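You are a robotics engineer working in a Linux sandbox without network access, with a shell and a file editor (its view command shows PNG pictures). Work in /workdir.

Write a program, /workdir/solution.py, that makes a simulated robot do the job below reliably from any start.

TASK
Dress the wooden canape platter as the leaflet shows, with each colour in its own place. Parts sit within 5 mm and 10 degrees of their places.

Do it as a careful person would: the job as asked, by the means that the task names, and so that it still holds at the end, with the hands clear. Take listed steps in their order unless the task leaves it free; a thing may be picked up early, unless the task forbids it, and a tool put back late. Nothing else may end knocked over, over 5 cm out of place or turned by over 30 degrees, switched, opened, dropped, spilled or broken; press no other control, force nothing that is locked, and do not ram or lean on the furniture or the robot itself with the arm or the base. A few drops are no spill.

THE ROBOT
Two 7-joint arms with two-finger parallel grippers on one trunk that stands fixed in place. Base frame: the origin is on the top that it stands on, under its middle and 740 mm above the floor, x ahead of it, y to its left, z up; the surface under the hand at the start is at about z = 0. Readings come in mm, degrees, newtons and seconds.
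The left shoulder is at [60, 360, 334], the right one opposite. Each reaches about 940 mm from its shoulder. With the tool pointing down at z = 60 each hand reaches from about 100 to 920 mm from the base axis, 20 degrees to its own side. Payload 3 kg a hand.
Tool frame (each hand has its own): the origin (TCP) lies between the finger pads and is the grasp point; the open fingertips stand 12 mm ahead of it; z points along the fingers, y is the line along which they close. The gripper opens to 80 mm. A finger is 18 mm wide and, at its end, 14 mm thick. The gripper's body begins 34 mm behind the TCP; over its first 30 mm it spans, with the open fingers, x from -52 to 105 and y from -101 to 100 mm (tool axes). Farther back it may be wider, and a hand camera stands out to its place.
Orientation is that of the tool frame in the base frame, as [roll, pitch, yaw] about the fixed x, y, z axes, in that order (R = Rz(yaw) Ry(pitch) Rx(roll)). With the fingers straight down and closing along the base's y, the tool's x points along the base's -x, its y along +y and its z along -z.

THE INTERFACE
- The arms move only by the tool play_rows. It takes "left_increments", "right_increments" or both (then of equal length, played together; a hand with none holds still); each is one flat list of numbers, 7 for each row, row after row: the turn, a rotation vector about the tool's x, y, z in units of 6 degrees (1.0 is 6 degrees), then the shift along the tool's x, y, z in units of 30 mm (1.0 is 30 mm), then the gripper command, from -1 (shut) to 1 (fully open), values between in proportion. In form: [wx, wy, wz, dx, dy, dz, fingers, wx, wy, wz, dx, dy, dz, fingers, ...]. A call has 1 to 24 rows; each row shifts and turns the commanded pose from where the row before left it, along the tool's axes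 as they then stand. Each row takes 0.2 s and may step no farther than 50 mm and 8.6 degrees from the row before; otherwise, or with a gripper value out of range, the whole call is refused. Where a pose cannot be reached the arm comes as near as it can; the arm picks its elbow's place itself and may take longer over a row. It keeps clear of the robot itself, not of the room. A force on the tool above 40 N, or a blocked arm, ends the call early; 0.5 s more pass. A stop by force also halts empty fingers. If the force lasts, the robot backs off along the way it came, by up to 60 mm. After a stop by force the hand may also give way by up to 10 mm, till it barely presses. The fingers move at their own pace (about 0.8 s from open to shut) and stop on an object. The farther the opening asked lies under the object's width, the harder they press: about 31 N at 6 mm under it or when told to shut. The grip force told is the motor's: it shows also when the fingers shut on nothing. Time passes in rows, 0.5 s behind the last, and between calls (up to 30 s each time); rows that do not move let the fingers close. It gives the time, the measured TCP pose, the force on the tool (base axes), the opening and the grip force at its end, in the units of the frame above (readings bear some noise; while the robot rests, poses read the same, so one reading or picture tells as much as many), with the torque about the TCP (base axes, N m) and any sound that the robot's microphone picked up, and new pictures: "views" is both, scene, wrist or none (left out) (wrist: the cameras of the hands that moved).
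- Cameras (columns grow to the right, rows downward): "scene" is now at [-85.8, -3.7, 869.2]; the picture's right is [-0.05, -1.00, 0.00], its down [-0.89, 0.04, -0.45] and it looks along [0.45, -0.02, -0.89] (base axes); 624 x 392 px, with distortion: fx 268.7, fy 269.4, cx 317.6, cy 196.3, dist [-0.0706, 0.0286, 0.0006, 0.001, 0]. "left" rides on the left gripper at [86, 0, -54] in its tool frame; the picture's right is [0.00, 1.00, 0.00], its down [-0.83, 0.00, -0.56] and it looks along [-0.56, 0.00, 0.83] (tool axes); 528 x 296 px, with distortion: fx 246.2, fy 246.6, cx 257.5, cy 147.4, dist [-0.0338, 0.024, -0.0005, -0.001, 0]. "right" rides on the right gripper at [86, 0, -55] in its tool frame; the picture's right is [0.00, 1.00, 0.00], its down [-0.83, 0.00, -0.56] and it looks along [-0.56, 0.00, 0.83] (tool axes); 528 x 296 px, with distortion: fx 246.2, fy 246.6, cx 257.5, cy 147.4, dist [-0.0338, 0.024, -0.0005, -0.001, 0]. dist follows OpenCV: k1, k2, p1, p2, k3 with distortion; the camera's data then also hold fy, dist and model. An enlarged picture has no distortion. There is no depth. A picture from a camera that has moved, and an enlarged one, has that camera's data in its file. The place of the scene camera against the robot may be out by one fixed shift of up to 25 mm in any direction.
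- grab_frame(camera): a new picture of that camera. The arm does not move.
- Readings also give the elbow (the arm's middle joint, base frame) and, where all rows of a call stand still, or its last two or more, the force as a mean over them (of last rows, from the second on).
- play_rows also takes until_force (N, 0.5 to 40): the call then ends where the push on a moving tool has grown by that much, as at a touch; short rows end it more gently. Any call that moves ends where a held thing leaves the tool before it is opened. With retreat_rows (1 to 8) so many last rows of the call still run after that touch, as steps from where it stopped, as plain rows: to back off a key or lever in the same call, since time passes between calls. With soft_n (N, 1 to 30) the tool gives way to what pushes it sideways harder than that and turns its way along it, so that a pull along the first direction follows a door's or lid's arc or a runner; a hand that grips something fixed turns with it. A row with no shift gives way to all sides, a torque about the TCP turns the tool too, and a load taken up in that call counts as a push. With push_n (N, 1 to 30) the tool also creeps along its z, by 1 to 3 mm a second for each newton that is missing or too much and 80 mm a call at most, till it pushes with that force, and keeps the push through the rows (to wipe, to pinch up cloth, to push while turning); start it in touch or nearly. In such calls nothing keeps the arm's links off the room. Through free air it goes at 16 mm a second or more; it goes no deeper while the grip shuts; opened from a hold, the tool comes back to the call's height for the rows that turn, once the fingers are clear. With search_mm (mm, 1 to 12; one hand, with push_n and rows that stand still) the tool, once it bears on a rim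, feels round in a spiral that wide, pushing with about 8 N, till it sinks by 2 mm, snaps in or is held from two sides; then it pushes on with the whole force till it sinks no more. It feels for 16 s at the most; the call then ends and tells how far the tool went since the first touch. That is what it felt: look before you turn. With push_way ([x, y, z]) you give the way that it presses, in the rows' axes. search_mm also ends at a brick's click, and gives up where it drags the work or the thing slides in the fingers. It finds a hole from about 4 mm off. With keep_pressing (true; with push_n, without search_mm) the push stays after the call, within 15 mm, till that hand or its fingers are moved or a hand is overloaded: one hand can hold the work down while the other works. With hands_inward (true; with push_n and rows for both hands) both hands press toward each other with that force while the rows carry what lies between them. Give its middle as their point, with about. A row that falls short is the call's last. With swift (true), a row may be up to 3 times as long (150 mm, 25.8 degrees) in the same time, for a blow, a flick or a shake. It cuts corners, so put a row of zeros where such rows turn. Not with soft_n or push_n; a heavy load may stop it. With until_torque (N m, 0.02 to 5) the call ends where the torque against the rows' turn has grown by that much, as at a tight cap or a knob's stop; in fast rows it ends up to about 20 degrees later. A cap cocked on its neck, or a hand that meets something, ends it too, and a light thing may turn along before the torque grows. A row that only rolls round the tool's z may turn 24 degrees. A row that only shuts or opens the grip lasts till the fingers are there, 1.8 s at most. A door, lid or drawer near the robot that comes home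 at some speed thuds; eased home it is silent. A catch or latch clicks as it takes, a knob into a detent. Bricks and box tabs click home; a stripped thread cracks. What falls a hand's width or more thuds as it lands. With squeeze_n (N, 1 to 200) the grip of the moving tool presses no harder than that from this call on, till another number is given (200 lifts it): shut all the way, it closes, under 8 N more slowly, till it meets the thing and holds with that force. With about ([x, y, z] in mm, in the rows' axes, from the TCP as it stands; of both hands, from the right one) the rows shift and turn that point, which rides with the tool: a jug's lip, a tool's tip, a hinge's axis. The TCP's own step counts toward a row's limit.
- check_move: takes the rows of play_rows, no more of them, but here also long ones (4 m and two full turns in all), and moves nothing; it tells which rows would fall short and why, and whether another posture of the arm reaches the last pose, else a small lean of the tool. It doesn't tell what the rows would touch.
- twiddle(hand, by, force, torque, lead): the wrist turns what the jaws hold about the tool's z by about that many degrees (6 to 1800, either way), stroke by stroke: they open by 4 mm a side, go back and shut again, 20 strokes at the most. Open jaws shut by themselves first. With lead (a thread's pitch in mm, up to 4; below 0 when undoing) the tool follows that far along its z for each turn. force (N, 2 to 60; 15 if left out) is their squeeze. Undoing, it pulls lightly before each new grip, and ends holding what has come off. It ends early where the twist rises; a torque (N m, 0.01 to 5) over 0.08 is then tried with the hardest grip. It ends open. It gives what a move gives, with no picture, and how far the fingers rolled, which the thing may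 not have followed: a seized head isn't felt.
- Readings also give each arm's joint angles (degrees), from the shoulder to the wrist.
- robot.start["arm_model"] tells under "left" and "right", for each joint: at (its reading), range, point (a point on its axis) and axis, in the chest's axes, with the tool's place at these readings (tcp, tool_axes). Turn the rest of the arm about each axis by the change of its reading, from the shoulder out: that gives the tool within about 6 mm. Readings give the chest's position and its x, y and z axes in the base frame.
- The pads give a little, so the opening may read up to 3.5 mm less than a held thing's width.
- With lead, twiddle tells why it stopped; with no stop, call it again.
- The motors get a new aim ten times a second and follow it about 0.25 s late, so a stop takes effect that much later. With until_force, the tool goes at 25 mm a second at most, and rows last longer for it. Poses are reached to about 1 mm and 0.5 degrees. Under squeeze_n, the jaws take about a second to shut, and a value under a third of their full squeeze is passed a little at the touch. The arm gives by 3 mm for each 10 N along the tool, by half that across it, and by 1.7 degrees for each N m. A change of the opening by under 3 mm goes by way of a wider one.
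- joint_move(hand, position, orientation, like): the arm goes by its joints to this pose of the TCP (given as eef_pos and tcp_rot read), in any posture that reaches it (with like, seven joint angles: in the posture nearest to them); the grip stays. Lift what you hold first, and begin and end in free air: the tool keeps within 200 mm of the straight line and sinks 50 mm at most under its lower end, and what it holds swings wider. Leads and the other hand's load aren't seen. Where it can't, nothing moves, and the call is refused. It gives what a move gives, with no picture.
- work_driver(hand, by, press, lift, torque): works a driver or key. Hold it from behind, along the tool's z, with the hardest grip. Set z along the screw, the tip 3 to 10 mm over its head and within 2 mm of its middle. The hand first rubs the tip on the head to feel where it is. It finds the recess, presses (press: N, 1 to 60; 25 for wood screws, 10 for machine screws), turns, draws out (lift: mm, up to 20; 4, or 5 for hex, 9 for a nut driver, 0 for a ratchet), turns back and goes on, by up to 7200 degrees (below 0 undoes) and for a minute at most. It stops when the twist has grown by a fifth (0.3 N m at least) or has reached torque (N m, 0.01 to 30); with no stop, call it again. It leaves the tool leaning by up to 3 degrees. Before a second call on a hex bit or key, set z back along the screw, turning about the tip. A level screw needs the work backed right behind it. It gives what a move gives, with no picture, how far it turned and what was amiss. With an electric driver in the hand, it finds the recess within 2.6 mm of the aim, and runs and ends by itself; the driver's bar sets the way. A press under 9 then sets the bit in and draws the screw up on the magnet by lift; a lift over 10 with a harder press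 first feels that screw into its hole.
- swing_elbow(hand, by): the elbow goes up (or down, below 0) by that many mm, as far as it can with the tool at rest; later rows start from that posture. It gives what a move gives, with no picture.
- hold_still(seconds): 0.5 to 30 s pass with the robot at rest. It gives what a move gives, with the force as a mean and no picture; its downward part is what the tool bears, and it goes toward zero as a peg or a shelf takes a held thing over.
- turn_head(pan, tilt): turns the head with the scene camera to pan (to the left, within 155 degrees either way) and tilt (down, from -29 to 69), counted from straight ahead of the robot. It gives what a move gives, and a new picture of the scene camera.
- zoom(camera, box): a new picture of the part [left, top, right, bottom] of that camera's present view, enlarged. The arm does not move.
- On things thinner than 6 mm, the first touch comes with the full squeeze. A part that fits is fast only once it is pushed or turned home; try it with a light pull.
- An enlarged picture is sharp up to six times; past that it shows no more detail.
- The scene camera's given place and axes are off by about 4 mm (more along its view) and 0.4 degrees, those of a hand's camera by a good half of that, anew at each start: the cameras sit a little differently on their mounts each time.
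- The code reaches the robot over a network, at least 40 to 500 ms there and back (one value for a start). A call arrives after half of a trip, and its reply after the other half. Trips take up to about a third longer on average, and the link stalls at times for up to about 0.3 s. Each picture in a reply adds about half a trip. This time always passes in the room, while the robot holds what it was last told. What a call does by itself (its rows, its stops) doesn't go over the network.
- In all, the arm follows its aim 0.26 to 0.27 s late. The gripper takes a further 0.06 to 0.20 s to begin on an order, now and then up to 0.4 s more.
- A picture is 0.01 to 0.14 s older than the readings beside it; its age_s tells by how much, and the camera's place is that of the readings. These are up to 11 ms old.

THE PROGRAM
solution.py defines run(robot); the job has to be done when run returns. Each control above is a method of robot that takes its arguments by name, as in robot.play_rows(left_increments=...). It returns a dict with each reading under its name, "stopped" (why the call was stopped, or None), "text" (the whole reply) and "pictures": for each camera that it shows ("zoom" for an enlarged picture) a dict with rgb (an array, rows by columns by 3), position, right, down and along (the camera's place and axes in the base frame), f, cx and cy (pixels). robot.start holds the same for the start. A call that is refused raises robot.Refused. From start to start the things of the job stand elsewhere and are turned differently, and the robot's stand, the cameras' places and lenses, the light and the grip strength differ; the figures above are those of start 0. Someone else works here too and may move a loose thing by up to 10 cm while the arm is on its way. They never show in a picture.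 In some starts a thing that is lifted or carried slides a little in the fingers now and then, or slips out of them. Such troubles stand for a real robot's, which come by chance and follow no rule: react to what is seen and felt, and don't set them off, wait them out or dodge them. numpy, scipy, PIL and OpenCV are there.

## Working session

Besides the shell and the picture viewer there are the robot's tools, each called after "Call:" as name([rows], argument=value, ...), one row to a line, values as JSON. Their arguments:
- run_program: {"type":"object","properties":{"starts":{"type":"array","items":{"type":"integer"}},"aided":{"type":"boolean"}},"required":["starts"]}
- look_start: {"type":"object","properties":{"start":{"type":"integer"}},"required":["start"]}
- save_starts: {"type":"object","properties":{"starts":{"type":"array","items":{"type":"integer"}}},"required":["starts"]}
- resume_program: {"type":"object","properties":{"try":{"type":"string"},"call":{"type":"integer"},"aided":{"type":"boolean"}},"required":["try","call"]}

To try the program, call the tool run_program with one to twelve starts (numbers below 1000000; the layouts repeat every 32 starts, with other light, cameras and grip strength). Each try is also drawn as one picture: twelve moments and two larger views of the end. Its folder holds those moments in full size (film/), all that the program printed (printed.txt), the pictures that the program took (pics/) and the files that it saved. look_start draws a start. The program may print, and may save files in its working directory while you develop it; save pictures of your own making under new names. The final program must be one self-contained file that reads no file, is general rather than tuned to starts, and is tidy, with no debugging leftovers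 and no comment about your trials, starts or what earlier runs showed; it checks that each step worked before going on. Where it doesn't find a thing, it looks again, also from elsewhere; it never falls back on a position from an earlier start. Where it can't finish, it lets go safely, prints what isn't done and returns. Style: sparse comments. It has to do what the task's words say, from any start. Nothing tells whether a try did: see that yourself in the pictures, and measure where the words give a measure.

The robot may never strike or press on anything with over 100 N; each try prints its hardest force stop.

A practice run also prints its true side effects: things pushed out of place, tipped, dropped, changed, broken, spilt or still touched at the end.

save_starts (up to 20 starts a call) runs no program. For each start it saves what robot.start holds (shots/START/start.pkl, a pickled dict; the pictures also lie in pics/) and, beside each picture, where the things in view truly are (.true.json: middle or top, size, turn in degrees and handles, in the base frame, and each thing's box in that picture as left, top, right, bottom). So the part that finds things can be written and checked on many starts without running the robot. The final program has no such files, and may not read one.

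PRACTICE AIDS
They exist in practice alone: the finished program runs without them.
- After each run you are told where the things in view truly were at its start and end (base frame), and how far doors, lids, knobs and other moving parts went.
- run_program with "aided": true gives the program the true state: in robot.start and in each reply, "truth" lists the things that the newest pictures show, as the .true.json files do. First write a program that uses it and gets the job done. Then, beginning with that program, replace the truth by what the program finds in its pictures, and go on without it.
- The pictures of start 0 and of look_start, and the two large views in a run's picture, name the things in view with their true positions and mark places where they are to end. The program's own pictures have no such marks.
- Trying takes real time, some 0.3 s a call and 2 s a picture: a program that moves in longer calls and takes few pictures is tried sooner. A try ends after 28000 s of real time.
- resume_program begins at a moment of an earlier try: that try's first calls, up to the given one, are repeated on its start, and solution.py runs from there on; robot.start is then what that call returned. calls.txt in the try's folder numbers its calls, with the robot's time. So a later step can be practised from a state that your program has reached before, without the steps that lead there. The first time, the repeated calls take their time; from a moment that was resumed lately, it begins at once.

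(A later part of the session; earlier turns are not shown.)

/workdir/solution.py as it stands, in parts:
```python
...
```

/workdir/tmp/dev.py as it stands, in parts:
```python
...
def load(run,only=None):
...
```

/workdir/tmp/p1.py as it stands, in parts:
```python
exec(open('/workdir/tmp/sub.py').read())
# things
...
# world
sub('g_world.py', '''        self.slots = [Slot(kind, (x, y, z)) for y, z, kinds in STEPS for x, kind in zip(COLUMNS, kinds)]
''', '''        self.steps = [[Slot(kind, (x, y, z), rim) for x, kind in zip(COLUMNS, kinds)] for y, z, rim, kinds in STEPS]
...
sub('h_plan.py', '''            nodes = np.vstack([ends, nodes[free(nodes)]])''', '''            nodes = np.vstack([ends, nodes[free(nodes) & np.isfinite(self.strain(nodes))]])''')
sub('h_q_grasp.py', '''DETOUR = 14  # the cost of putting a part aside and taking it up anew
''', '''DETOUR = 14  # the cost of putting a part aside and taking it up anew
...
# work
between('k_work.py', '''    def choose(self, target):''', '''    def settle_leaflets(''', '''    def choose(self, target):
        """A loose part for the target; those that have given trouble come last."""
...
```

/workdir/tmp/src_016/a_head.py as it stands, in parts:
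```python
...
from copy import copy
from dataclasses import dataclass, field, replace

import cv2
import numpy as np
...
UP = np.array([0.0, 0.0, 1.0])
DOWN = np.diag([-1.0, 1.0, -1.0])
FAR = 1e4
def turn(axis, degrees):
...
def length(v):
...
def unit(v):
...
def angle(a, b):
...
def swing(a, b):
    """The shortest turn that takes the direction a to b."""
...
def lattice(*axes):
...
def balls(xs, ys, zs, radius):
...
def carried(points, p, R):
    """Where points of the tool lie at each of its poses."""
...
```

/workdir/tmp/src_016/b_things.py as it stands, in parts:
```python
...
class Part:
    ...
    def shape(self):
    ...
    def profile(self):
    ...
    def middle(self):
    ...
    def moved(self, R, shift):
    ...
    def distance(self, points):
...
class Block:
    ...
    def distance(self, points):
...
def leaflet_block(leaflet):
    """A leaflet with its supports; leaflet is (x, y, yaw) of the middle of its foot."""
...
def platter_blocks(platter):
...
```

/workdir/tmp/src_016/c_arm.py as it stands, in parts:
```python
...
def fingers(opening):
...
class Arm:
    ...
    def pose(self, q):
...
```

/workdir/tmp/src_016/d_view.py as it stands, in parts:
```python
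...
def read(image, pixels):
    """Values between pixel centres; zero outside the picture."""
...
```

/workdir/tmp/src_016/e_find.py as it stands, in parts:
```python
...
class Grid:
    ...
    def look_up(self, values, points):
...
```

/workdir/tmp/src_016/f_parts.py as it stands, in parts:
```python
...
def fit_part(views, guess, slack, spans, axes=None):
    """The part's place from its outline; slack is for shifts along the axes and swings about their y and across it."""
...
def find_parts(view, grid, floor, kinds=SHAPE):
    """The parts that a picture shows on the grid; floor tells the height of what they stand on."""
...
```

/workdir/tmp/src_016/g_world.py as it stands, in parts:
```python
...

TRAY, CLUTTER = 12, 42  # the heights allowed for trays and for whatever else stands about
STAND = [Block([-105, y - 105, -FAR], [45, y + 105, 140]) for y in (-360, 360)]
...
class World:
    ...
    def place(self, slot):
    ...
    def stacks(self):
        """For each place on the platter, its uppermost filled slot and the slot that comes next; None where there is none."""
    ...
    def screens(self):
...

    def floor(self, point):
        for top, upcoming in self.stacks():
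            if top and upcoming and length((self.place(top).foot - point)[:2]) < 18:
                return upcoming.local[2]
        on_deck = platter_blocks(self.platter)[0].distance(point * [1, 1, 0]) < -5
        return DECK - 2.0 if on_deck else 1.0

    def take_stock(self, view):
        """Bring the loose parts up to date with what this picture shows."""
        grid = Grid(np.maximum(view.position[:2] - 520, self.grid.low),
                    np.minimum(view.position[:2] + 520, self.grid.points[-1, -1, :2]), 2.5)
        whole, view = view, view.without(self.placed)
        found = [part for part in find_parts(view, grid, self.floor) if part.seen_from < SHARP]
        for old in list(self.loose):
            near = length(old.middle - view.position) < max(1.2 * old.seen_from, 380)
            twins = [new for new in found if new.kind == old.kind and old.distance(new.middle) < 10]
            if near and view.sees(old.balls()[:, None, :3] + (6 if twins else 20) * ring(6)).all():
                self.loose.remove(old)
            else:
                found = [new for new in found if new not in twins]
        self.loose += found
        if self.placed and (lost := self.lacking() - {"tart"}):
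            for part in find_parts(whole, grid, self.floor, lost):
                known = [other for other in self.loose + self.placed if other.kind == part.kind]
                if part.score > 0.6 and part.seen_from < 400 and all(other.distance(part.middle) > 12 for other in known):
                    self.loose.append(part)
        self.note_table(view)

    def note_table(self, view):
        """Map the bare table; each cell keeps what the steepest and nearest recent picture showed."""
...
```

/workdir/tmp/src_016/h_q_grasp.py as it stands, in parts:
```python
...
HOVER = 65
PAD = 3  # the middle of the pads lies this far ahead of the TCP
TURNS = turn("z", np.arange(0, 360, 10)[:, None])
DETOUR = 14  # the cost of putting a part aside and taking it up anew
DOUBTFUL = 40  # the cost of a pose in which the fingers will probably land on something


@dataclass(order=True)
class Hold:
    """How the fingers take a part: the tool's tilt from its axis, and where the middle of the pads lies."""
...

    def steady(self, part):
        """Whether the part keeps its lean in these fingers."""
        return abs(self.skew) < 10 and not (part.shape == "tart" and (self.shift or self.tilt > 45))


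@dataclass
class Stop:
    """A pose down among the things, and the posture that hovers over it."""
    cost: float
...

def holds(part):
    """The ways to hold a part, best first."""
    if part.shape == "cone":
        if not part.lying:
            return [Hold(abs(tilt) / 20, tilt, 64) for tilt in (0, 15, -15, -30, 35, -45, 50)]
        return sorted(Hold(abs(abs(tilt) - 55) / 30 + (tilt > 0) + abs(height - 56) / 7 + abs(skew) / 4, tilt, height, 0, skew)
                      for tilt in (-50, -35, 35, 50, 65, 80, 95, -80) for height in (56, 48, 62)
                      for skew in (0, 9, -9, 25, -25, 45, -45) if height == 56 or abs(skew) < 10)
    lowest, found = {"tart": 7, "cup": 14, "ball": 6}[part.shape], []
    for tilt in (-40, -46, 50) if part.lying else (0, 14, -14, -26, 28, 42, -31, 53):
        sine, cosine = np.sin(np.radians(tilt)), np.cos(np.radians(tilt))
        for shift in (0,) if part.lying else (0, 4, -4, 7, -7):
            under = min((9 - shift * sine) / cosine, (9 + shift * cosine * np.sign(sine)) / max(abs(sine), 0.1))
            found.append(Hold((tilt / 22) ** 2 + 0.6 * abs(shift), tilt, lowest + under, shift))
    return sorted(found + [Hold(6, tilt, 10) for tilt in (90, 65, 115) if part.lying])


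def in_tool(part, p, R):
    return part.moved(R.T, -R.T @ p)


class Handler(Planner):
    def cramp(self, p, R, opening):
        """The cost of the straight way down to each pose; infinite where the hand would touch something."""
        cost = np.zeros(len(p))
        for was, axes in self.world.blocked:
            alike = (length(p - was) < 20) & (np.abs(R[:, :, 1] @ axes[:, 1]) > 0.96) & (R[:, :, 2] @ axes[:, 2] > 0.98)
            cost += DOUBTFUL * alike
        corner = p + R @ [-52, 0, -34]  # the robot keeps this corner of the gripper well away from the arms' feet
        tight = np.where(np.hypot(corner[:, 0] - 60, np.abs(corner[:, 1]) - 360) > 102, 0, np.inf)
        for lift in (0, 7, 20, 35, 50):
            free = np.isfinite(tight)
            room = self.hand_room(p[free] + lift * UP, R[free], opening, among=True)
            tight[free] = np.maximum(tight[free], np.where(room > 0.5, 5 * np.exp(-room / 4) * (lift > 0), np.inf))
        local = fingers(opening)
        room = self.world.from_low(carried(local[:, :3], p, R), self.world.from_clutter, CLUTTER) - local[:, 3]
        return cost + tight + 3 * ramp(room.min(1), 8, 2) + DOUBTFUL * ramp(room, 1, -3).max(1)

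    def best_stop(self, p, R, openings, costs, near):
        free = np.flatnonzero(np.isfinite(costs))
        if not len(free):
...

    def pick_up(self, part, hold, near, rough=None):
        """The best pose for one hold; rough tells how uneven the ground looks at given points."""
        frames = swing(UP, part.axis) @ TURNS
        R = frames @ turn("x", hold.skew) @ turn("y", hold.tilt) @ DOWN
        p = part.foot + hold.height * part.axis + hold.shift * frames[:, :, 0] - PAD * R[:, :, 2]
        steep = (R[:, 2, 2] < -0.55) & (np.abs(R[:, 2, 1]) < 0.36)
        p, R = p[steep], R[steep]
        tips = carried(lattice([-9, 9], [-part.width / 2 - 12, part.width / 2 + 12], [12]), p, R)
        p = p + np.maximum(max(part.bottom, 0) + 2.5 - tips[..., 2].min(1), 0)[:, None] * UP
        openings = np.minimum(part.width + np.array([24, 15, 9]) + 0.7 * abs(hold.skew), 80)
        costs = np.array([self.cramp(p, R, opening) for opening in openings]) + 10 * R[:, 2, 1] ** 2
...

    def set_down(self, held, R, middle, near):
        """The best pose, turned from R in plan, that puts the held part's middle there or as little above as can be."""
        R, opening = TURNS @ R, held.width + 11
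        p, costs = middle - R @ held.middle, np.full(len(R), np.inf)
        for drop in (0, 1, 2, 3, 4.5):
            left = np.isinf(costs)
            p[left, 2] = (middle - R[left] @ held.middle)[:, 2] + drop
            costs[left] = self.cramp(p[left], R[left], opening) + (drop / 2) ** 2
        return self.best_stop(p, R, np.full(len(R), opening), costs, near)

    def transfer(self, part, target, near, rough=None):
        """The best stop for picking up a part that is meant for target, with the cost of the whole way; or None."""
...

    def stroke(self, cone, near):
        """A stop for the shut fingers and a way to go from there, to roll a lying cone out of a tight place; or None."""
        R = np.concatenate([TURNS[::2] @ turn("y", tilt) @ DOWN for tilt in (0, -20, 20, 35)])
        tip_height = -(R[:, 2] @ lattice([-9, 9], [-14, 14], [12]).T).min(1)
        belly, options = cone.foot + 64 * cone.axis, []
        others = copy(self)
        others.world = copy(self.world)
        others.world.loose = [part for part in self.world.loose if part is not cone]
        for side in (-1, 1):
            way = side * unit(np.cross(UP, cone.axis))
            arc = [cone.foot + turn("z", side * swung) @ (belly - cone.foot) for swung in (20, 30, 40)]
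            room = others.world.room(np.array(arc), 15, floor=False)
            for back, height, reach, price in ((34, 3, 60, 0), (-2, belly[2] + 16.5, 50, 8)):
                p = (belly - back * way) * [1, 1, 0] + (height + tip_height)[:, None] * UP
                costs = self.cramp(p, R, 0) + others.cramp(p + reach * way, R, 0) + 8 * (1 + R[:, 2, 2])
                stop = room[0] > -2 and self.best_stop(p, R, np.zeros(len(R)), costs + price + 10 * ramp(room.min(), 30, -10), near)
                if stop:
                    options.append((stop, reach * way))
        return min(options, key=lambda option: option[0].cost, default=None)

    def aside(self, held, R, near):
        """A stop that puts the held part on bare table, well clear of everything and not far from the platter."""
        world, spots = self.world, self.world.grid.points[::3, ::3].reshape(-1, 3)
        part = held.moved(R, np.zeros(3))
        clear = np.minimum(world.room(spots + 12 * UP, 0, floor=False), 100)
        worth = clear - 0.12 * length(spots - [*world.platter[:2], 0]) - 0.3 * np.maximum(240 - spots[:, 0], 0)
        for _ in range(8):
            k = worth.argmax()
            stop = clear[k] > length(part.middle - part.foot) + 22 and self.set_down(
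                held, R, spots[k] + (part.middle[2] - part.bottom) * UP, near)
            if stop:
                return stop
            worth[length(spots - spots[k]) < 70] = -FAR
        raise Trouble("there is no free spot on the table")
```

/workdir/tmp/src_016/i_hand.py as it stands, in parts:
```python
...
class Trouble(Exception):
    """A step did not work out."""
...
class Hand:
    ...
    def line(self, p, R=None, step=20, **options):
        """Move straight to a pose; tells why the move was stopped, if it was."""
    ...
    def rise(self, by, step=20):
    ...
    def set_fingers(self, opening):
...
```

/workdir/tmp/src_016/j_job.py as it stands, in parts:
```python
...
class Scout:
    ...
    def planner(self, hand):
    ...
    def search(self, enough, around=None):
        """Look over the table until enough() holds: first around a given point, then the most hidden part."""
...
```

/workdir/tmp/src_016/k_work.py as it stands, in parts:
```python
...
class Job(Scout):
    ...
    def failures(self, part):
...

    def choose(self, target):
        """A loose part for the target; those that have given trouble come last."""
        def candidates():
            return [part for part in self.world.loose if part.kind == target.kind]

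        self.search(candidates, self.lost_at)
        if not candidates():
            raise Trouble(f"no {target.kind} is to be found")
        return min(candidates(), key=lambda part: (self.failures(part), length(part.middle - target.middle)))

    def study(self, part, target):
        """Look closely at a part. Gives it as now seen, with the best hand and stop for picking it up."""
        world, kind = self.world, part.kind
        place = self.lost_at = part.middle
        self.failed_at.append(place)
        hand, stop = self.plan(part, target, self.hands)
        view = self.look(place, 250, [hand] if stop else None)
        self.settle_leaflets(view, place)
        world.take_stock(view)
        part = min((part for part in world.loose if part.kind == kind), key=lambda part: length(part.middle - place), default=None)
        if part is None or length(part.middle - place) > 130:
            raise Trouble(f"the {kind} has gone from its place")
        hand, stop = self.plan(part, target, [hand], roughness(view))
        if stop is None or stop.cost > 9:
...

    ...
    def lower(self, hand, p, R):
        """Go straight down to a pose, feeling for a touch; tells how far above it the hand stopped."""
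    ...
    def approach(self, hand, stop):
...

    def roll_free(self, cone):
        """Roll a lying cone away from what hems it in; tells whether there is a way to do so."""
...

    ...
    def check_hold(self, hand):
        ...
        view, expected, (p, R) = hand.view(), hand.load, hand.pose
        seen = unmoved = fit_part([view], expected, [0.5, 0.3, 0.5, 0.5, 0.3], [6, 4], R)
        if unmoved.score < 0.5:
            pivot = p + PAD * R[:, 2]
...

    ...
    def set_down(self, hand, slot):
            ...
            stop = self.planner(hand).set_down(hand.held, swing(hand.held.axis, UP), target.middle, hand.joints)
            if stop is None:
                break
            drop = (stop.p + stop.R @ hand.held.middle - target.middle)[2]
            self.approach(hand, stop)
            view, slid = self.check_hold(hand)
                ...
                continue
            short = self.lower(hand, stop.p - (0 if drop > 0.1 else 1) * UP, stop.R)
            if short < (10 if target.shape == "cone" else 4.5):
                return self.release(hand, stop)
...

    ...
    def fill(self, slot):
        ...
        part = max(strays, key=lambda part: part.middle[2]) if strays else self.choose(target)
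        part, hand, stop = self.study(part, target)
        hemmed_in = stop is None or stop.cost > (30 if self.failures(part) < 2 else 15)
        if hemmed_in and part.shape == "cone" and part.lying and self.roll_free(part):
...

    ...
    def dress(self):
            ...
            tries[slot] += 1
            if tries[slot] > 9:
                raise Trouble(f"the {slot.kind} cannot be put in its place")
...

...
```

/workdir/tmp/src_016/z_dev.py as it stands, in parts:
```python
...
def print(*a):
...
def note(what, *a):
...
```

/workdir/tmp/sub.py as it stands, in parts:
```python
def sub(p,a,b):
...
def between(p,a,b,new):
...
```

```bash
cd /workdir; cat tmp/sub.py; cat > tmp/e1.py <<'E'
exec(open('/workdir/tmp/sub.py').read())
# holds and grips
between('h_q_grasp.py','    def steady(self, part):','@dataclass\nclass Stop','''    def steady(self, part):
        """Whether the part can go from these fingers straight into its place."""
        if part.shape == "cone":
            return abs(self.skew) < 10
        return not part.lying and not (part.shape == "tart" and (self.shift or self.tilt > 45))


''')
between('h_q_grasp.py','def holds(part):','def in_tool(','''def holds(part):
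    """The ways to hold a part, best first."""
    if part.shape == "cone":
        if not part.lying:
            return [Hold(abs(tilt) / 20, tilt, 64) for tilt in (0, 15, -15, -30, 35, -45, 50)]
        return sorted(Hold(abs(abs(tilt) - 55) / 30 + (tilt > 0) + abs(height - 56) / 7 + abs(skew) / 4,
                           tilt, height, 3 * np.sign(tilt) * (abs(tilt) > 70), skew)
                      for tilt in (-50, -35, 35, 50, 65, 80, 95, -80) for height in (56, 48, 62)
                      for skew in (0, 9, -9, 25, -25, 45, -45) if height == 56 or abs(skew) < 10)
    if part.lying:  # the tool leans so that it can right the part by leaning the other way
        fallen = angle(part.axis, UP)
        return sorted(Hold(cost, lean - np.sign(lean) * fallen, part.profile[-1, 0] / 2)
                      for cost, lean in ((0, 48), (1, 40), (1, -28), (3, 28), (4, -18), (6, 14), (9, -1), (9, 1)))
    lowest, found = {"tart": 7, "cup": 14, "ball": 6}[part.shape], []
    for tilt in (0, 14, -14, -26, 28, 42, -31, 53):
        sine, cosine = np.sin(np.radians(tilt)), np.cos(np.radians(tilt))
        for shift in (0, 4, -4, 7, -7):
            under = min((9 - shift * sine) / cosine, (9 + shift * cosine * np.sign(sine)) / max(abs(sine), 0.1))
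            found.append(Hold((tilt / 22) ** 2 + 0.6 * abs(shift), tilt, lowest + under, shift))
    return sorted(found)


def grips(part, hold):
    """The tool's poses for one hold, from every side that lets it point down."""
    frames = swing(UP, part.axis) @ TURNS
    R = frames @ turn("yx", [hold.tilt, hold.skew]) @ DOWN
    p = part.foot + hold.height * part.axis + hold.shift * frames[:, :, 0] - PAD * R[:, :, 2]
    steep = (R[:, 2, 2] < -0.55) & (np.abs(R[:, 2, 1]) < 0.36)
    p, R = p[steep], R[steep]
    tips = carried(lattice([-9, 9], [-part.width / 2 - 12, part.width / 2 + 12], [12]), p, R)
    return p + np.maximum(max(part.bottom, 0) + 2.5 - tips[..., 2].min(1), 0)[:, None] * UP, R


def saddles(cone, slide, roll):
    """Poses in which the pads straddle a lying cone's widest part, with the way to go from each, and its price."""
    along = unit(cone.axis * [1, 1, 0])
    across = np.cross(UP, along) * np.sign(roll)
    side, tilt, lead = lattice([-90, 90], [0, 14, -14, 26], [6, 2] if roll else [0, 4, -4]).T
    R = turn("yz", np.c_[tilt, np.degrees(np.arctan2(along[1], along[0])) + side]) @ DOWN
    edge = R[:, :, 0] * (np.sign(R[:, :, 0] @ across)[:, None] if roll else 1)
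    p = cone.foot + 65 * cone.axis - 22.5 * R[:, :, 2] - lead[:, None] * edge
    way = slide * along + abs(np.sign(roll)) * (lead[:, None] + 6) * (across + edge)
    return p, R, way, (tilt / 14) ** 2 + np.abs(lead - 6 * bool(roll)) / 3


def stroked(cone, slide, roll):
    """A lying cone after it has slid along itself, or rolled about its apex."""
    R, apex = turn("z", roll), cone.foot - 13.5 * cone.axis
    return cone.moved(R, apex - R @ apex + slide * unit(cone.axis * [1, 1, 0]))


''')
between('h_q_grasp.py','        frames = swing(UP, part.axis) @ TURNS\n        R = frames @ turn("x", hold.skew)','        openings = np.minimum(','''        p, R = grips(part, hold)
''')
between('h_q_grasp.py','    def stroke(self, cone, near):','    def aside(','''    def stroke(self, cone, near):
        """The first of the strokes that most easily free a lying cone: its stop and way, and the cone after it.

        None if the cone is free as it lies, or cannot be freed.
        """
        others = copy(self)
        others.world = copy(self.world)
        others.world.loose = [part for part in self.world.loose if part is not cone]
        plain = [hold for hold in holds(cone) if hold.height == 56 and abs(hold.tilt) in (50, 80) and hold.skew in (0, 25, -25)]

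        def room(part):
            bulk = part.balls()
            return others.world.room(bulk[:, :3], bulk[:, 3], floor=False).min()

        def grasp_cost(part, limit):
            poses = [grips(part, hold) for hold in plain]
            p, R = (np.concatenate(column) for column in zip(*poses))
            costs = others.cramp(p, R, 55) + np.repeat([hold.cost for hold in plain], [len(pose[0]) for pose in poses])
            stop = self.best_stop(p, R, np.zeros(len(p)), np.where(costs < limit, costs, np.inf), near)
            return stop.cost if stop and stop.cost < limit else np.inf

        queue, known, best = [(0, 0, cone, None)], set(), (np.inf, None)
        while queue and len(known) < 500 and queue[0][0] + 3 < best[0]:
            spent, _, part, first = heappop(queue)
            total = spent + grasp_cost(part, min(FREE, best[0] - spent))
            if total < best[0]:
                if first is None:
                    return None
                best = total, first
            for move in STROKES:
                after = stroked(part, *move)
                key = tuple(np.r_[after.foot[:2] / 12, after.axis[:2] * 7].round())
                if key in known or room(after) < min(room(part) - 0.5, 4):
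                    continue
                p, R, way, costs = saddles(part, *move)
                costs += np.maximum(others.cramp(p, R, SADDLE), others.cramp(p + way, R, SADDLE)) / 3
                begun = first
                if first is None and (stop := self.best_stop(p, R, np.full(len(p), SADDLE), costs, near)):
                    begun = stop, way[length(p - stop.p).argmin()], after
                if begun and np.isfinite(costs.min()):
                    known.add(key)
                    heappush(queue, (spent + 2 + costs.min() / 2, len(known), after, begun))
        return best[1]

''')
between('h_q_grasp.py','    def aside(','        for _ in range(8):\n            k = worth','''    def aside(self, held, R, near):
        """A stop that puts the held part on bare table, well clear of everything and not far from the platter.

        The tool leans as in R, or as nearly so as the table lets it.
        """
        world, spots, hand = self.world, self.world.grid.points[::3, ::3].reshape(-1, 3), np.vstack([PALM, fingers(60)])
        ease = Rotation.from_rotvec(3 * unit(np.cross(R[:, 2], -UP)), degrees=True).as_matrix()
        while R[2, 2] > -0.9 and (hand[:, :3] @ R[2] - hand[:, 3]).min() < held.moved(R, np.zeros(3)).bottom + 1:
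            R = ease @ R
        part = held.moved(R, np.zeros(3))
        clear, tall = (np.minimum(world.room(spots + z * UP, 0, floor=False), most) for z, most in ((12, 90), (130, 170)))
        worth = clear + 0.4 * tall - 0.12 * length(spots - [*world.platter[:2], 0]) - 0.2 * np.maximum(240 - spots[:, 0], 0)
        worth[clear < length(part.middle - part.foot) + 22] = -FAR
''')
sub('h_q_grasp.py','''            stop = clear[k] > length(part.middle - part.foot) + 22 and self.set_down(
                held, R, spots[k] + (part.middle[2] - part.bottom) * UP, near)''','''            stop = worth[k] > -FAR and self.set_down(held, R, spots[k] + (part.middle[2] - part.bottom) * UP, near)''')
sub('h_q_grasp.py','''will probably land on something
''','''will probably land on something
FREE = 15  # a cone that can be taken up at this cost needs no more strokes
SADDLE = 30  # the opening at which the pads' edges rest on both slopes of a lying cone
STROKES = ((30, 0), (-30, 0), (0, 12), (0, -12))  # how far a stroke slides a cone, and by how much it turns it
''')
sub('a_head.py','from dataclasses import dataclass, field, replace\n','from dataclasses import dataclass, field, replace\nfrom heapq import heappop, heappush\n')
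# fingertips keep off the deck
sub('h_q_grasp.py','''        p, costs = middle - R @ held.middle, np.full(len(R), np.inf)
        for drop in (0, 1, 2, 3, 4.5):
            left = np.isinf(costs)
            p[left, 2] = (middle - R[left] @ held.middle)[:, 2] + drop
            costs[left] = self.cramp(p[left], R[left], opening) + (drop / 2) ** 2
''','''        p, costs = middle - R @ held.middle, np.full(len(R), np.inf)
        tips = carried(lattice([-9, 9], [-opening / 2 - 14, opening / 2 + 14], [12]), p, R)
        least = max(self.world.ground(middle) + 1.5 - tips[..., 2].min(), 0)
        for drop in least + np.array([0, 1, 2, 3.5]):
            left = np.isinf(costs)
            p[left, 2] = (middle - R[left] @ held.middle)[:, 2] + drop
            costs[left] = self.cramp(p[left], R[left], opening) + (drop / 2) ** 2
''')
between('g_world.py','    def floor(self, point):','    def take_stock(','''    def ground(self, point):
        """The height of the platter, tray or table at a point."""
        if platter_blocks(self.platter)[0].distance(point * [1, 1, 0]) < -5:
            return DECK
        return TRAY_FLOOR if self.grid.look_up(self.from_tray, point) < 0 else 0

    def floor(self, point):
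        """The height at which a part's foot would stand there."""
        for top, upcoming in self.stacks():
            if top and upcoming and length((self.place(top).foot - point)[:2]) < 18:
                return upcoming.local[2]
        return min(self.ground(point) + 0.5, DECK - 2)

''')
sub('g_world.py','TRAY, CLUTTER = 12, 42  # the heights allowed for trays and for whatever else stands about','TRAY_FLOOR, TRAY, CLUTTER = 4, 12, 42  # the heights of a tray\'s floor and rim, and of whatever else stands about')
sub('g_world.py','''        found = [part for part in find_parts(view, grid, self.floor) if part.seen_from < SHARP]
''','''        found = [part for part in find_parts(view, grid, self.floor)
                 if part.seen_from < SHARP and all(screen.distance(part.middle) > 0 for screen in self.screens())]
''')
# the job
between('k_work.py','    def roll_free(self, cone):','    def pick_up(','''    def work_free(self, cone):
        """Slide and roll a lying cone out of a tight place, stroke by stroke. Gives it as it then lies."""
        world, hands = self.world, sorted(self.hands, key=lambda hand: -hand.arm.side * cone.middle[1])
        for count in range(12):
            strokes = ((hand, self.planner(hand).stroke(cone, hand.joints)) for hand in hands)
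            hand, stroke = next((option for option in strokes if option[1]), (None, None))
            if stroke is None:
                break
            (stop, way, expected), hands = stroke, [hand]
            note("stroke", hand.name, stop.cost, stop.p, stop.R[:, 2] * 100, way)
            self.approach(hand, stop)
            hand.set_fingers(stop.opening)
            if self.lower(hand, stop.p - 4 * UP, stop.R) < 10:
                hand.line(hand.pose[0] + way, step=3, push_n=4)
            else:
                world.blocked.append((stop.p, stop.R))
            hand.rise(6, step=2)
            hand.rise(HOVER, step=10)
            view = hand.view()
            seen = max((fit_part([view], guess, [6, 6, 1, 1, 6], [14, 6, 3, 2]) for guess in (expected, cone)),
                       key=lambda part: part.score)
            note("hover", seen, view)
            world.loose.remove(cone)
            cone = seen if seen.score > 0.4 else expected
            world.loose.append(cone)
            if seen.score <= 0.4:
                break
        return cone

''')
sub('k_work.py','''        self.failed_at.append(place)
''','')
between('k_work.py','        part, hand, stop = self.study(part, target)\n        hemmed_in','        if stop is None:\n            raise Trouble(f"no hand','''        self.failed_at.append(part.middle)
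        part, hand, stop = self.study(part, target)
        if part.shape == "cone" and part.lying and (stop is None or stop.cost > FREE + DETOUR + 1):
            freed = self.work_free(part)
            if freed is not part:
                part, hand, stop = self.study(freed, target)
''')
sub('k_work.py','''        seen = unmoved = fit_part([view], expected, [0.5, 0.3, 0.5, 0.5, 0.3], [6, 4], R)
        if unmoved.score < 0.5:''','''        seen = unmoved = fit_part([view], expected, [0.5, 0.3, 0.5, 0.5, 0.3], [6, 4], R)
        if unmoved.score < 0.5 and expected.shape != "cone":  # too little of a held cone shows; a touch tells if it has slid''')
sub('k_work.py','''            drop = (stop.p + stop.R @ hand.held.middle - target.middle)[2]
''','')
sub('k_work.py','''            short = self.lower(hand, stop.p - (0 if drop > 0.1 else 1) * UP, stop.R)
            if short < (10 if target.shape == "cone" else 4.5):''','''            if self.lower(hand, stop.p, stop.R) < (10 if target.shape == "cone" else 4):''')
E
python tmp/e1.py; grep -n "look_up" -A8 src/e_find.py | head -30; ./build.sh dev
```

```text
def sub(p,a,b):
    p='/workdir/src/'+p; s=open(p).read(); assert s.count(a)==1,(p,a,s.count(a)); open(p,'w').write(s.replace(a,b))
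def between(p,a,b,new):
    p='/workdir/src/'+p; s=open(p).read(); i=s.index(a); j=s.index(b,i) if b else len(s); open(p,'w').write(s[:i]+new+s[j:])
34:    def look_up(self, values, points):
35-        return read(values, ((points[..., :2] - self.low) / self.step)[..., ::-1])
36-
37-    def mean(self, values, offsets):
38-        """For each cell, the mean of the values at these offsets from it."""
39-        cells = (offsets[:, :2] / self.step).round().astype(int)
40-        reach = np.abs(cells).max()
41-        kernel = np.zeros((2 * reach + 1,) * 2, np.float32)
42-        np.add.at(kernel, tuple(cells.T + reach), 1 / len(cells))
1793 solution.py
```

```bash
cd /workdir; cat > tmp/t5.py <<'E'
exec(open('/workdir/tmp/dev.py').read())
import re
cases=[('016_start1',1,72,(528,75),()),('016_start1',1,94,(562,74),(0,1,2)),('016_start3',3,59,(494,-65),()),('016_start10',10,63,(547,180),(0,3)),('016_start9',9,64,(278,-38),()),('016_start9',9,69,(538,54),(0,)),('016_start23',23,77,(479,222),(0,3))]
for run,s,k,c,cones in [cases[int(a)] for a in sys.argv[1:]]:
    o,V,w=load(run,[0,1]+list(range(2,12))+[k-2,k-1,k]); st=pickle.load(open(f'/workdir/shots/{s}/start.pkl','rb'))
    t=[t for e in o['log'][:k+1] for t in e['truth'] or [] if 'platter' in t['name']][-1]; w.platter=np.array([*t['centre'][:2],t['yaw']])
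    for v in V[:2]: w.note_table(v)
    for v in V[2:12]: w.take_stock(v)
    w.loose=[p for p in w.loose if p.shape=='cone']
    for sl in w.slots[:12]: sl.filled=True
    for j in cones: w.slots[12+j].filled=True
    for v in V[12:]: v.open=v.unmasked.copy() if v is V[-1] else v.open; w.take_stock(v)
    cone=min(w.loose,key=lambda p:length(p.middle[:2]-c)); w.loose=[p for p in w.loose if p is cone or (p.shape=='cone' and length(p.middle-cone.middle)>20 and not cones)]
    arms=[Arm(st,h) for h in('left','right')]; Hs=[Handler(w,arms[k],arms[1-k],PARKED) for k in (0,1)]; target=w.place(w.slots[15])
    yaw=lambda p:round(np.degrees(np.arctan2(p.axis[1],p.axis[0])))
    t0=time.time(); r=Hs[0].transfer(cone,target,PARKED); print(run,cone.middle,yaw(cone),'plan',r and round(r.cost,1),f'{time.time()-t0:.0f}s')
    for n in range(12):
        t0=time.time(); r=Hs[0].stroke(cone,PARKED)
        if r is None: print('   none',f'{time.time()-t0:.0f}s'); break
        w.loose.remove(cone); cone=r[2]; w.loose.append(cone); print('   ',round(r[0].cost,1),r[0].R[:,2].round(1),r[1].round(),'->',cone.middle.round(),yaw(cone),f'{time.time()-t0:.0f}s')
    r=Hs[0].transfer(cone,target,PARKED); print('   plan',r and (round(r.cost,1),r.direct))
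E
(python tmp/t5.py 0 2 4 6 > tmp/o1.txt 2>&1 &  python tmp/t5.py 1 3 5 > tmp/o2.txt 2>&1; wait); cat tmp/o1.txt tmp/o2.txt
```

```text
Traceback (most recent call last):
  File "/workdir/tmp/t5.py", line 8, in <module>
    for v in V[2:12]: w.take_stock(v)
                      ~~~~~~~~~~~~^^^
  File "/workdir/solution.py", line 774, in take_stock
    found = [part for part in find_parts(view, grid, self.floor)
                              ~~~~~~~~~~^^^^^^^^^^^^^^^^^^^^^^^^
  File "/workdir/solution.py", line 693, in find_parts
    ground = floor(point)
  File "/workdir/solution.py", line 767, in floor
    return min(self.ground(point) + 0.5, DECK - 2)
               ~~~~~~~~~~~^^^^^^^
  File "/workdir/solution.py", line 760, in ground
    return TRAY_FLOOR if self.grid.look_up(self.from_tray, point) < 0 else 0
                         ~~~~~~~~~~~~~~~~~^^^^^^^^^^^^^^^^^^^^^^^
  File "/workdir/solution.py", line 489, in look_up
    return read(values, ((points[..., :2] - self.low) / self.step)[..., ::-1])
  File "/workdir/solution.py", line 329, in read
    return values[:len(flat)].reshape(*pixels.shape[:-1], *image.shape[2:])
           ~~~~~~~~~~~~~~~~~~~~~~~~~~^^^^^^^^^^^^^^^^^^^^^^^^^^^^^^^^^^^^^^
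TypeError: reshape() takes exactly 1 argument (0 given)
Traceback (most recent call last):
  File "/workdir/tmp/t5.py", line 8, in <module>
    for v in V[2:12]: w.take_stock(v)
                      ~~~~~~~~~~~~^^^
  File "/workdir/solution.py", line 774, in take_stock
    found = [part for part in find_parts(view, grid, self.floor)
                              ~~~~~~~~~~^^^^^^^^^^^^^^^^^^^^^^^^
  File "/workdir/solution.py", line 693, in find_parts
    ground = floor(point)
  File "/workdir/solution.py", line 767, in floor
    return min(self.ground(point) + 0.5, DECK - 2)
               ~~~~~~~~~~~^^^^^^^
  File "/workdir/solution.py", line 760, in ground
    return TRAY_FLOOR if self.grid.look_up(self.from_tray, point) < 0 else 0
                         ~~~~~~~~~~~~~~~~~^^^^^^^^^^^^^^^^^^^^^^^
  File "/workdir/solution.py", line 489, in look_up
    return read(values, ((points[..., :2] - self.low) / self.step)[..., ::-1])
  File "/workdir/solution.py", line 329, in read
    return values[:len(flat)].reshape(*pixels.shape[:-1], *image.shape[2:])
           ~~~~~~~~~~~~~~~~~~~~~~~~~~^^^^^^^^^^^^^^^^^^^^^^^^^^^^^^^^^^^^^^
TypeError: reshape() takes exactly 1 argument (0 given)
```

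```bash
cd /workdir; python - <<'E'
exec(open('/workdir/tmp/sub.py').read())
sub('d_view.py','reshape(*pixels.shape[:-1], *image.shape[2:])','reshape(pixels.shape[:-1] + image.shape[2:])')
E
(python tmp/t5.py 0 2 4 6 > tmp/o1.txt 2>&1 &  python tmp/t5.py 1 3 5 > tmp/o2.txt 2>&1; wait); cat tmp/o1.txt tmp/o2.txt
```

```text
016_start1 [528.76  75.21  11.14] 99 plan 28.2 7s
    0.9 [ 0.  0. -1.] [-24.  -4.   0.] -> [517.  72.  11.] 111 4s
    1.0 [ 0.  0. -1.] [-22.  -9.   0.] -> [506.  67.  11.] 123 4s
   none 0s
   plan (np.float64(5.7), np.True_)
016_start3 [494.31 -65.26  11.62] 86 plan None 6s
    1.0 [ 0.  0. -1.] [ 2. 30.  0.] -> [496. -35.  12.] 86 18s
    1.0 [ 0.  0. -1.] [ 2. 30.  0.] -> [498.  -5.  12.] 86 18s
    1.0 [ 0.  0. -1.] [24. -1.  0.] -> [510.  -7.  12.] 74 17s
    1.0 [ 0.  0. -1.] [23. -6.  0.] -> [521. -12.  12.] 62 17s
    1.0 [ 0.  0. -1.] [-14. -27.   0.] -> [507. -38.  12.] 62 10s
    0.9 [ 0.  0. -1.] [-14. -27.   0.] -> [493. -65.  12.] 62 7s
   none 0s
   plan (np.float64(10.8), np.True_)
016_start9 [278.49 -38.47  11.99] 83 plan 40.3 18s
    2.3 [ 0.  0. -1.] [-24.   3.   0.] -> [266. -38.  12.] 95 6s
    1.5 [ 0.  0. -1.] [-24.  -2.   0.] -> [255. -41.  12.] 107 6s
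   none 0s
   plan (np.float64(7.4), np.True_)
016_start23 [478.78 223.7   10.66] 171 plan 41.0 17s
    2.2 [ 0.  0. -1.] [ 4. 24.  0.] -> [482. 235.  11.] 159 2s
    1.3 [ 0.  0. -1.] [ 9. 22.  0.] -> [487. 246.  11.] 147 2s
   none 0s
   plan (np.float64(10.4), np.True_)
016_start1 [561.76  74.25  11.18] 79 plan None 6s
   none 3s
   plan None
016_start10 [546.9  180.94  11.64] -138 plan 41.1 9s
   none 0s
   plan (np.float64(41.0), np.True_)
016_start9 [538.94  55.03  11.67] 85 plan 72.1 5s
    4.8 [-0.2  0.  -1. ] [ -3. -30.   0.] -> [536.  25.  12.] 85 13s
    1.0 [ 0.  0. -1.] [-24.   2.   0.] -> [524.  25.  12.] 97 12s
    2.2 [-0.2 -0.  -1. ] [-23.  -3.   3.] -> [513.  22.  12.] 109 8s
    1.8 [ 0.  0. -1.] [ 10. -28.   0.] -> [522.  -6.  12.] 109 5s
    2.5 [-0.2 -0.1 -1. ] [ 10. -28.   0.] -> [532. -34.  12.] 109 4s
   none 0s
   plan (np.float64(23.0), False)
```

```bash
cd /workdir; sed -e '/for n in range(12)/,$d' tmp/t5.py > tmp/t6.py; cat >> tmp/t6.py <<'E'
    H=Hs[0]; w.loose.remove(cone); print(w.leaflets[0])
    for move in ((0,0),)+STROKES:
        a=stroked(cone,*move); b=a.balls(); print(move,w.room(b[:,:3],b[:,3],floor=False).round(1))
        if any(move):
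            p,R,way,c=saddles(cone,*move); print('  ',H.cramp(p,R,30).round(),'\n  ',H.cramp(p+way,R,30).round())
    g=w.grid; sub_=w.from_clutter; P=lattice(np.arange(600,480,-4),np.arange(240,120,-4),[0]); M=g.look_up(w.from_clutter,P).reshape(30,30); C=(cone.distance(P+[0,0,12])<0).reshape(30,30); Lf=(leaflet_block(w.leaflets[0]).distance(P)<0).reshape(30,30)
    if s==10:
        for i in range(30): print(''.join('X' if M[i,j]<0 and C[i,j] else '#' if M[i,j]<0 else 'o' if C[i,j] else 'L' if Lf[i,j] else '.' for j in range(30)))
E
python tmp/t6.py 3 1
```

```text
016_start10 [546.9  180.94  11.64] -138 plan 41.1 8s
[582.42  -1.06  -0.35]
(0, 0) [-1.5 -3.1 -1.   5.2  4.2  4.9]
(30, 0) [10.9 12.5  9.9 10.8 10.2 17.7]
   [inf inf  2. inf inf inf inf inf inf inf inf inf inf  2. inf inf inf inf inf inf inf inf inf inf] 
   [inf inf inf inf inf inf  1.  1.  0. inf inf inf inf inf inf  1.  0.  1. inf inf inf inf inf  1.]
(-30, 0) [ 1.2 -2.2 -5.3 -7.2 -7.6  1. ]
   [inf inf  2. inf inf inf inf inf inf inf inf inf inf  2. inf inf inf inf inf inf inf inf inf inf] 
   [inf inf inf  3. 22.  1. inf inf inf 29. 43.  3.  1.  2.  2. inf inf inf  3.  1. 22. inf inf inf]
(0, 12) [-1.2 -2.7 -6.2 -1.2  4.9 13. ]
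   [inf inf inf inf inf inf inf inf inf inf inf inf inf inf inf inf] 
   [inf inf inf inf inf inf inf inf inf inf inf inf inf inf inf inf]
(0, -12) [ -1.9  -3.3  -0.1  -3.1  -8.7 -11.7]
   [inf  3. inf inf inf inf inf inf inf  3. inf inf inf inf inf inf] 
   [inf inf inf inf inf 36. inf inf inf inf inf 36. inf inf inf inf]
........LLLLLLLLLLLLLLLLLLLLLL
........LLLLLLLLLLLLLLLLLLLLLL
........LLLLLLLLLLLLLLLLLLLLLL
........LLLLLLLLLLLLLLLLLLLLLL
........LLLLLLLLLLLLLLLLLLLLLL
..............................
..............................
..............................
...........o..................
..........oooo................
...........oooo...............
...........oooooo.............
##########.ooooooo............
##########..ooooooo...........
##########..ooooooooo.........
##########...ooooooooo........
##########....oooooooo........
#############.ooooooooo.......
#############..oooooooo.......
##############..ooooooo.......
##############..oooooo........
###############...ooo.........
################..............
################..............
################..............
################..............
################..............
################..............
###############...............
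###############...............
016_start1 [561.76  74.25  11.18] 79 plan None 5s
[569.84  14.08   0.14]
(0, 0) [  1.9  -3.2  -4.6  -7.1 -10.1 -11.9]
(30, 0) [ -1.2  -2.7  -4.6  -7.1 -10.1 -11.9]
   [inf inf inf inf inf inf inf inf inf inf inf inf inf inf inf inf inf inf inf inf inf inf  1. inf] 
   [inf inf inf inf inf inf  2. inf  1. inf inf inf inf inf inf inf inf inf inf inf inf inf inf inf]
(-30, 0) [ 11.    7.8   6.9  -4.6 -10.1 -11.9]
   [inf inf inf inf inf inf inf inf inf inf inf inf inf inf inf inf inf inf inf inf inf inf  1. inf] 
   [inf inf inf inf inf inf inf  4. inf inf inf inf inf inf inf inf inf inf inf inf inf  1.  0.  1.]
(0, 12) [  3.1  -4.6  -4.6  -7.1 -10.1 -11.9]
   [inf inf inf inf inf inf inf inf inf inf inf inf inf inf inf inf] 
   [inf inf inf inf inf inf inf inf inf inf inf inf inf inf  1.  0.]
(0, -12) [  1.7  -2.8  -4.6  -7.1 -12.  -21.4]
   [inf inf inf inf inf inf inf inf inf inf inf inf inf inf  1.  2.] 
   [inf inf inf inf inf inf inf inf inf inf inf inf inf inf inf inf]
```

```bash
cd /workdir; cat > tmp/e2.py <<'E'
exec(open('/workdir/tmp/sub.py').read())
between('h_q_grasp.py','    def stroke(self, cone, near):','            if total < best[0]:','''    def amid(self, loose):
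        """This planner in a world with other loose parts."""
        twin = copy(self)
        twin.world = copy(self.world)
        twin.world.loose = loose
        return twin

    def plain_cost(self, cone, near, limit=FREE):
        """What it costs to take up a lying cone in one of the plainer ways; infinite from the limit on."""
        plain = [hold for hold in holds(cone) if hold.height == 56 and abs(hold.tilt) in (50, 80) and abs(hold.skew) in (0, 25)]
        poses = [grips(cone, hold) for hold in plain]
        p, R = (np.concatenate(column) for column in zip(*poses))
        costs = self.cramp(p, R, 55) + np.repeat([hold.cost for hold in plain], [len(pose[0]) for pose in poses])
        stop = self.best_stop(p, R, np.zeros(len(p)), np.where(costs < limit, costs, np.inf), near)
        return stop.cost if stop and stop.cost < limit else np.inf

    def stroke(self, cone, near):
        """The first of the strokes that most easily free a lying cone: its stop and way, and the cone after it.

        None if the cone is free as it lies, or cannot be freed.
        """
        others = self.amid([part for part in self.world.loose if part is not cone])

        def room(part):
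            bulk = part.balls()
            return others.world.room(bulk[:, :3], bulk[:, 3], floor=False).min()

        queue, known, best = [(0, 0, cone, None)], set(), (np.inf, None)
        while queue and len(known) < 500 and queue[0][0] + 5 < best[0]:
            spent, _, part, first = heappop(queue)
            total = spent + others.plain_cost(part, near, min(FREE, best[0] - spent))
''')
sub('h_q_grasp.py','STROKES = ((30, 0), (-30, 0), (0, 12), (0, -12))  # how far a stroke slides a cone, and by how much it turns it','STROKES = ((40, 0), (-40, 0), (18, 0), (-18, 0), (0, 12), (0, -12))  # how far each slides a cone, and turns it')
sub('h_q_grasp.py','spent + 2 + costs.min() / 2','spent + 2.5 + costs.min() / 2')
between('k_work.py','    def choose(self, target):','    def study(','''    def choose(self, target):
        """The part to deal with next for a target; those that have given trouble come last."""
        world = self.world

        def candidates():
            return [part for part in world.loose if part.kind == target.kind]

        def hemmed_in(cone):
            rest = [part for part in world.loose if part is not cone] + [target]
            return all(np.isinf(self.planner(hand).amid(rest).plain_cost(cone, hand.joints)) for hand in self.hands)

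        self.search(candidates, self.lost_at)
        if not candidates():
            raise Trouble(f"no {target.kind} is to be found")
        near = sorted(world.loose, key=lambda part: length(part.middle - target.middle))
        for part in near:  # a cone in its hole stands in the way of getting at those that lie close by
            if part.shape == target.shape == "cone" and length(part.middle - target.middle) < 240:
                if part.lying and self.failures(part) < 2 and hemmed_in(part):
                    return part
        return min((part for part in near if part.kind == target.kind), key=self.failures)

''')
sub('k_work.py','if tries[slot] > 9:','if tries[slot] > 12:')
E
python tmp/e2.py; sed -i 's/(547,180),(0,3))/(547,180),())/; s/(562,74),(0,1,2))/(562,74),())/' tmp/t5.py; (python tmp/t5.py 0 2 4 6 > tmp/o1.txt 2>&1 &  python tmp/t5.py 1 3 5 > tmp/o2.txt 2>&1; wait); cat tmp/o1.txt tmp/o2.txt
```

```text
016_start1 [528.76  75.21  11.14] 99 plan 28.2 6s
    0.9 [ 0.  0. -1.] [-24.  -4.   0.] -> [517.  72.  11.] 111 9s
    1.0 [ 0.  0. -1.] [-22.  -9.   0.] -> [506.  67.  11.] 123 6s
   none 0s
   plan (np.float64(5.8), np.True_)
016_start3 [494.31 -65.26  11.62] 86 plan None 6s
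    1.0 [ 0.  0. -1.] [ 2. 40.  0.] -> [497. -25.  12.] 86 33s
    1.0 [ 0.  0. -1.] [ 1. 18.  0.] -> [498.  -7.  12.] 86 26s
    1.0 [ 0.  0. -1.] [24. -1.  0.] -> [510.  -9.  12.] 74 24s
    1.0 [ 0.  0. -1.] [23. -6.  0.] -> [521. -14.  12.] 62 13s
    1.0 [ 0.  0. -1.] [-18. -35.   0.] -> [502. -49.  12.] 62 5s
   none 0s
   plan (np.float64(23.5), False)
016_start9 [278.49 -38.47  11.99] 83 plan 40.4 20s
    2.4 [ 0.  0. -1.] [-24.   3.   0.] -> [266. -38.  12.] 95 7s
    1.5 [ 0.  0. -1.] [-4. 40.  0.] -> [263.   2.  12.] 95 6s
   none 0s
   plan (np.float64(6.9), np.True_)
016_start23 [478.78 223.7   10.66] 171 plan 41.1 19s
    2.3 [ 0.  0. -1.] [ 4. 24.  0.] -> [482. 235.  11.] 159 3s
    1.3 [ 0.  0. -1.] [ 9. 22.  0.] -> [487. 246.  11.] 147 3s
   none 0s
   plan (np.float64(10.6), np.True_)
016_start1 [561.76  74.25  11.18] 79 plan None 5s
    2.6 [ 0.2 -0.  -1. ] [-23.   5.  -3.] -> [550.  75.  11.] 91 18s
    2.3 [ 0.2  0.  -1. ] [-24.  -0.  -3.] -> [538.  74.  11.] 103 14s
    1.0 [ 0.  0. -1.] [-23.  -5.   0.] -> [526.  70.  11.] 115 8s
   none 0s
   plan (np.float64(23.6), False)
016_start10 [546.9  180.94  11.64] -138 plan 39.4 9s
   none 0s
   plan (np.float64(39.4), np.True_)
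016_start9 [538.94  55.03  11.67] 85 plan 72.1 6s
    4.8 [-0.2  0.  -1. ] [ -2. -18.   0.] -> [537.  37.  12.] 85 4s
    1.4 [ 0.  0. -1.] [-24.   2.   0.] -> [525.  37.  12.] 97 4s
   none 0s
   plan (np.float64(8.7), np.True_)
```

```bash
cd /workdir; sed -e '/for n in range(12)/,$d' tmp/t5.py > tmp/t6.py; cat >> tmp/t6.py <<'E'
    H=Hs[0]; w.loose.remove(cone); print(w.leaflets[0])
    local=np.vstack([PALM+[0,0,0,1.5],fingers(30)])
    for move in ((0,0),(18,0),(40,0)):
        p,R,way,c=saddles(cone,*move)
        for k in (0,1,2,12,13,14):
            P=carried(local[:,:3],p[k:k+1]+way[k],R[k:k+1])[0]; r=w.room(P,local[:,3],np.arange(len(local))>=len(PALM)); j=r.argmin()
            print(move,k,R[k,:,0].round(1),r[j].round(1),local[j],P[j].round(),H.cramp(p[k:k+1]+way[k],R[k:k+1],30).round())
E
python tmp/t6.py 3
```

```text
016_start10 [546.9  180.94  11.64] -138 plan 39.4 9s
[582.42  -1.06  -0.35]
(0, 0) 0 [ 0.7 -0.7  0. ] 0.6 [-10.   91.  -45.   12.5] [458. 114.  83.] [inf]
(0, 0) 1 [ 0.7 -0.7  0. ] -2.0 [-10.   91.  -45.   12.5] [455. 117.  83.] [inf]
(0, 0) 2 [ 0.7 -0.7  0. ] 2.3 [ 10.  -91.  -45.   12.5] [609. 218.  83.] [2.]
(0, 0) 12 [-0.7  0.7  0. ] 0.6 [ 10.  -91.  -45.   12.5] [458. 114.  83.] [inf]
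(0, 0) 13 [-0.7  0.7  0. ] 2.3 [-10.   91.  -45.   12.5] [609. 218.  83.] [2.]
(0, 0) 14 [-0.7  0.7  0. ] -2.0 [ 10.  -91.  -45.   12.5] [455. 117.  83.] [inf]
(18, 0) 0 [ 0.7 -0.7  0. ] -9.1 [  0.   80.  -62.   28.5] [460. 102. 100.] [inf]
(18, 0) 1 [ 0.7 -0.7  0. ] -12.6 [  0.   80.  -62.   28.5] [457. 105. 100.] [inf]
(18, 0) 2 [ 0.7 -0.7  0. ] -5.4 [  0.   80.  -62.   28.5] [462.  99. 100.] [inf]
(18, 0) 12 [-0.7  0.7  0. ] -9.1 [  0.  -80.  -62.   28.5] [460. 102. 100.] [inf]
(18, 0) 13 [-0.7  0.7  0. ] -5.4 [  0.  -80.  -62.   28.5] [462.  99. 100.] [inf]
(18, 0) 14 [-0.7  0.7  0. ] -12.6 [  0.  -80.  -62.   28.5] [457. 105. 100.] [inf]
(40, 0) 0 [ 0.7 -0.7  0. ] -10.6 [  0.   80.  -62.   28.5] [443.  87. 100.] [inf]
(40, 0) 1 [ 0.7 -0.7  0. ] -14.4 [  0.   80.  -62.   28.5] [441.  90. 100.] [inf]
(40, 0) 2 [ 0.7 -0.7  0. ] -6.7 [  0.   80.  -62.   28.5] [446.  84. 100.] [inf]
(40, 0) 12 [-0.7  0.7  0. ] -10.6 [  0.  -80.  -62.   28.5] [443.  87. 100.] [inf]
(40, 0) 13 [-0.7  0.7  0. ] -6.7 [  0.  -80.  -62.   28.5] [446.  84. 100.] [inf]
(40, 0) 14 [-0.7  0.7  0. ] -14.4 [  0.  -80.  -62.   28.5] [441.  90. 100.] [inf]
```

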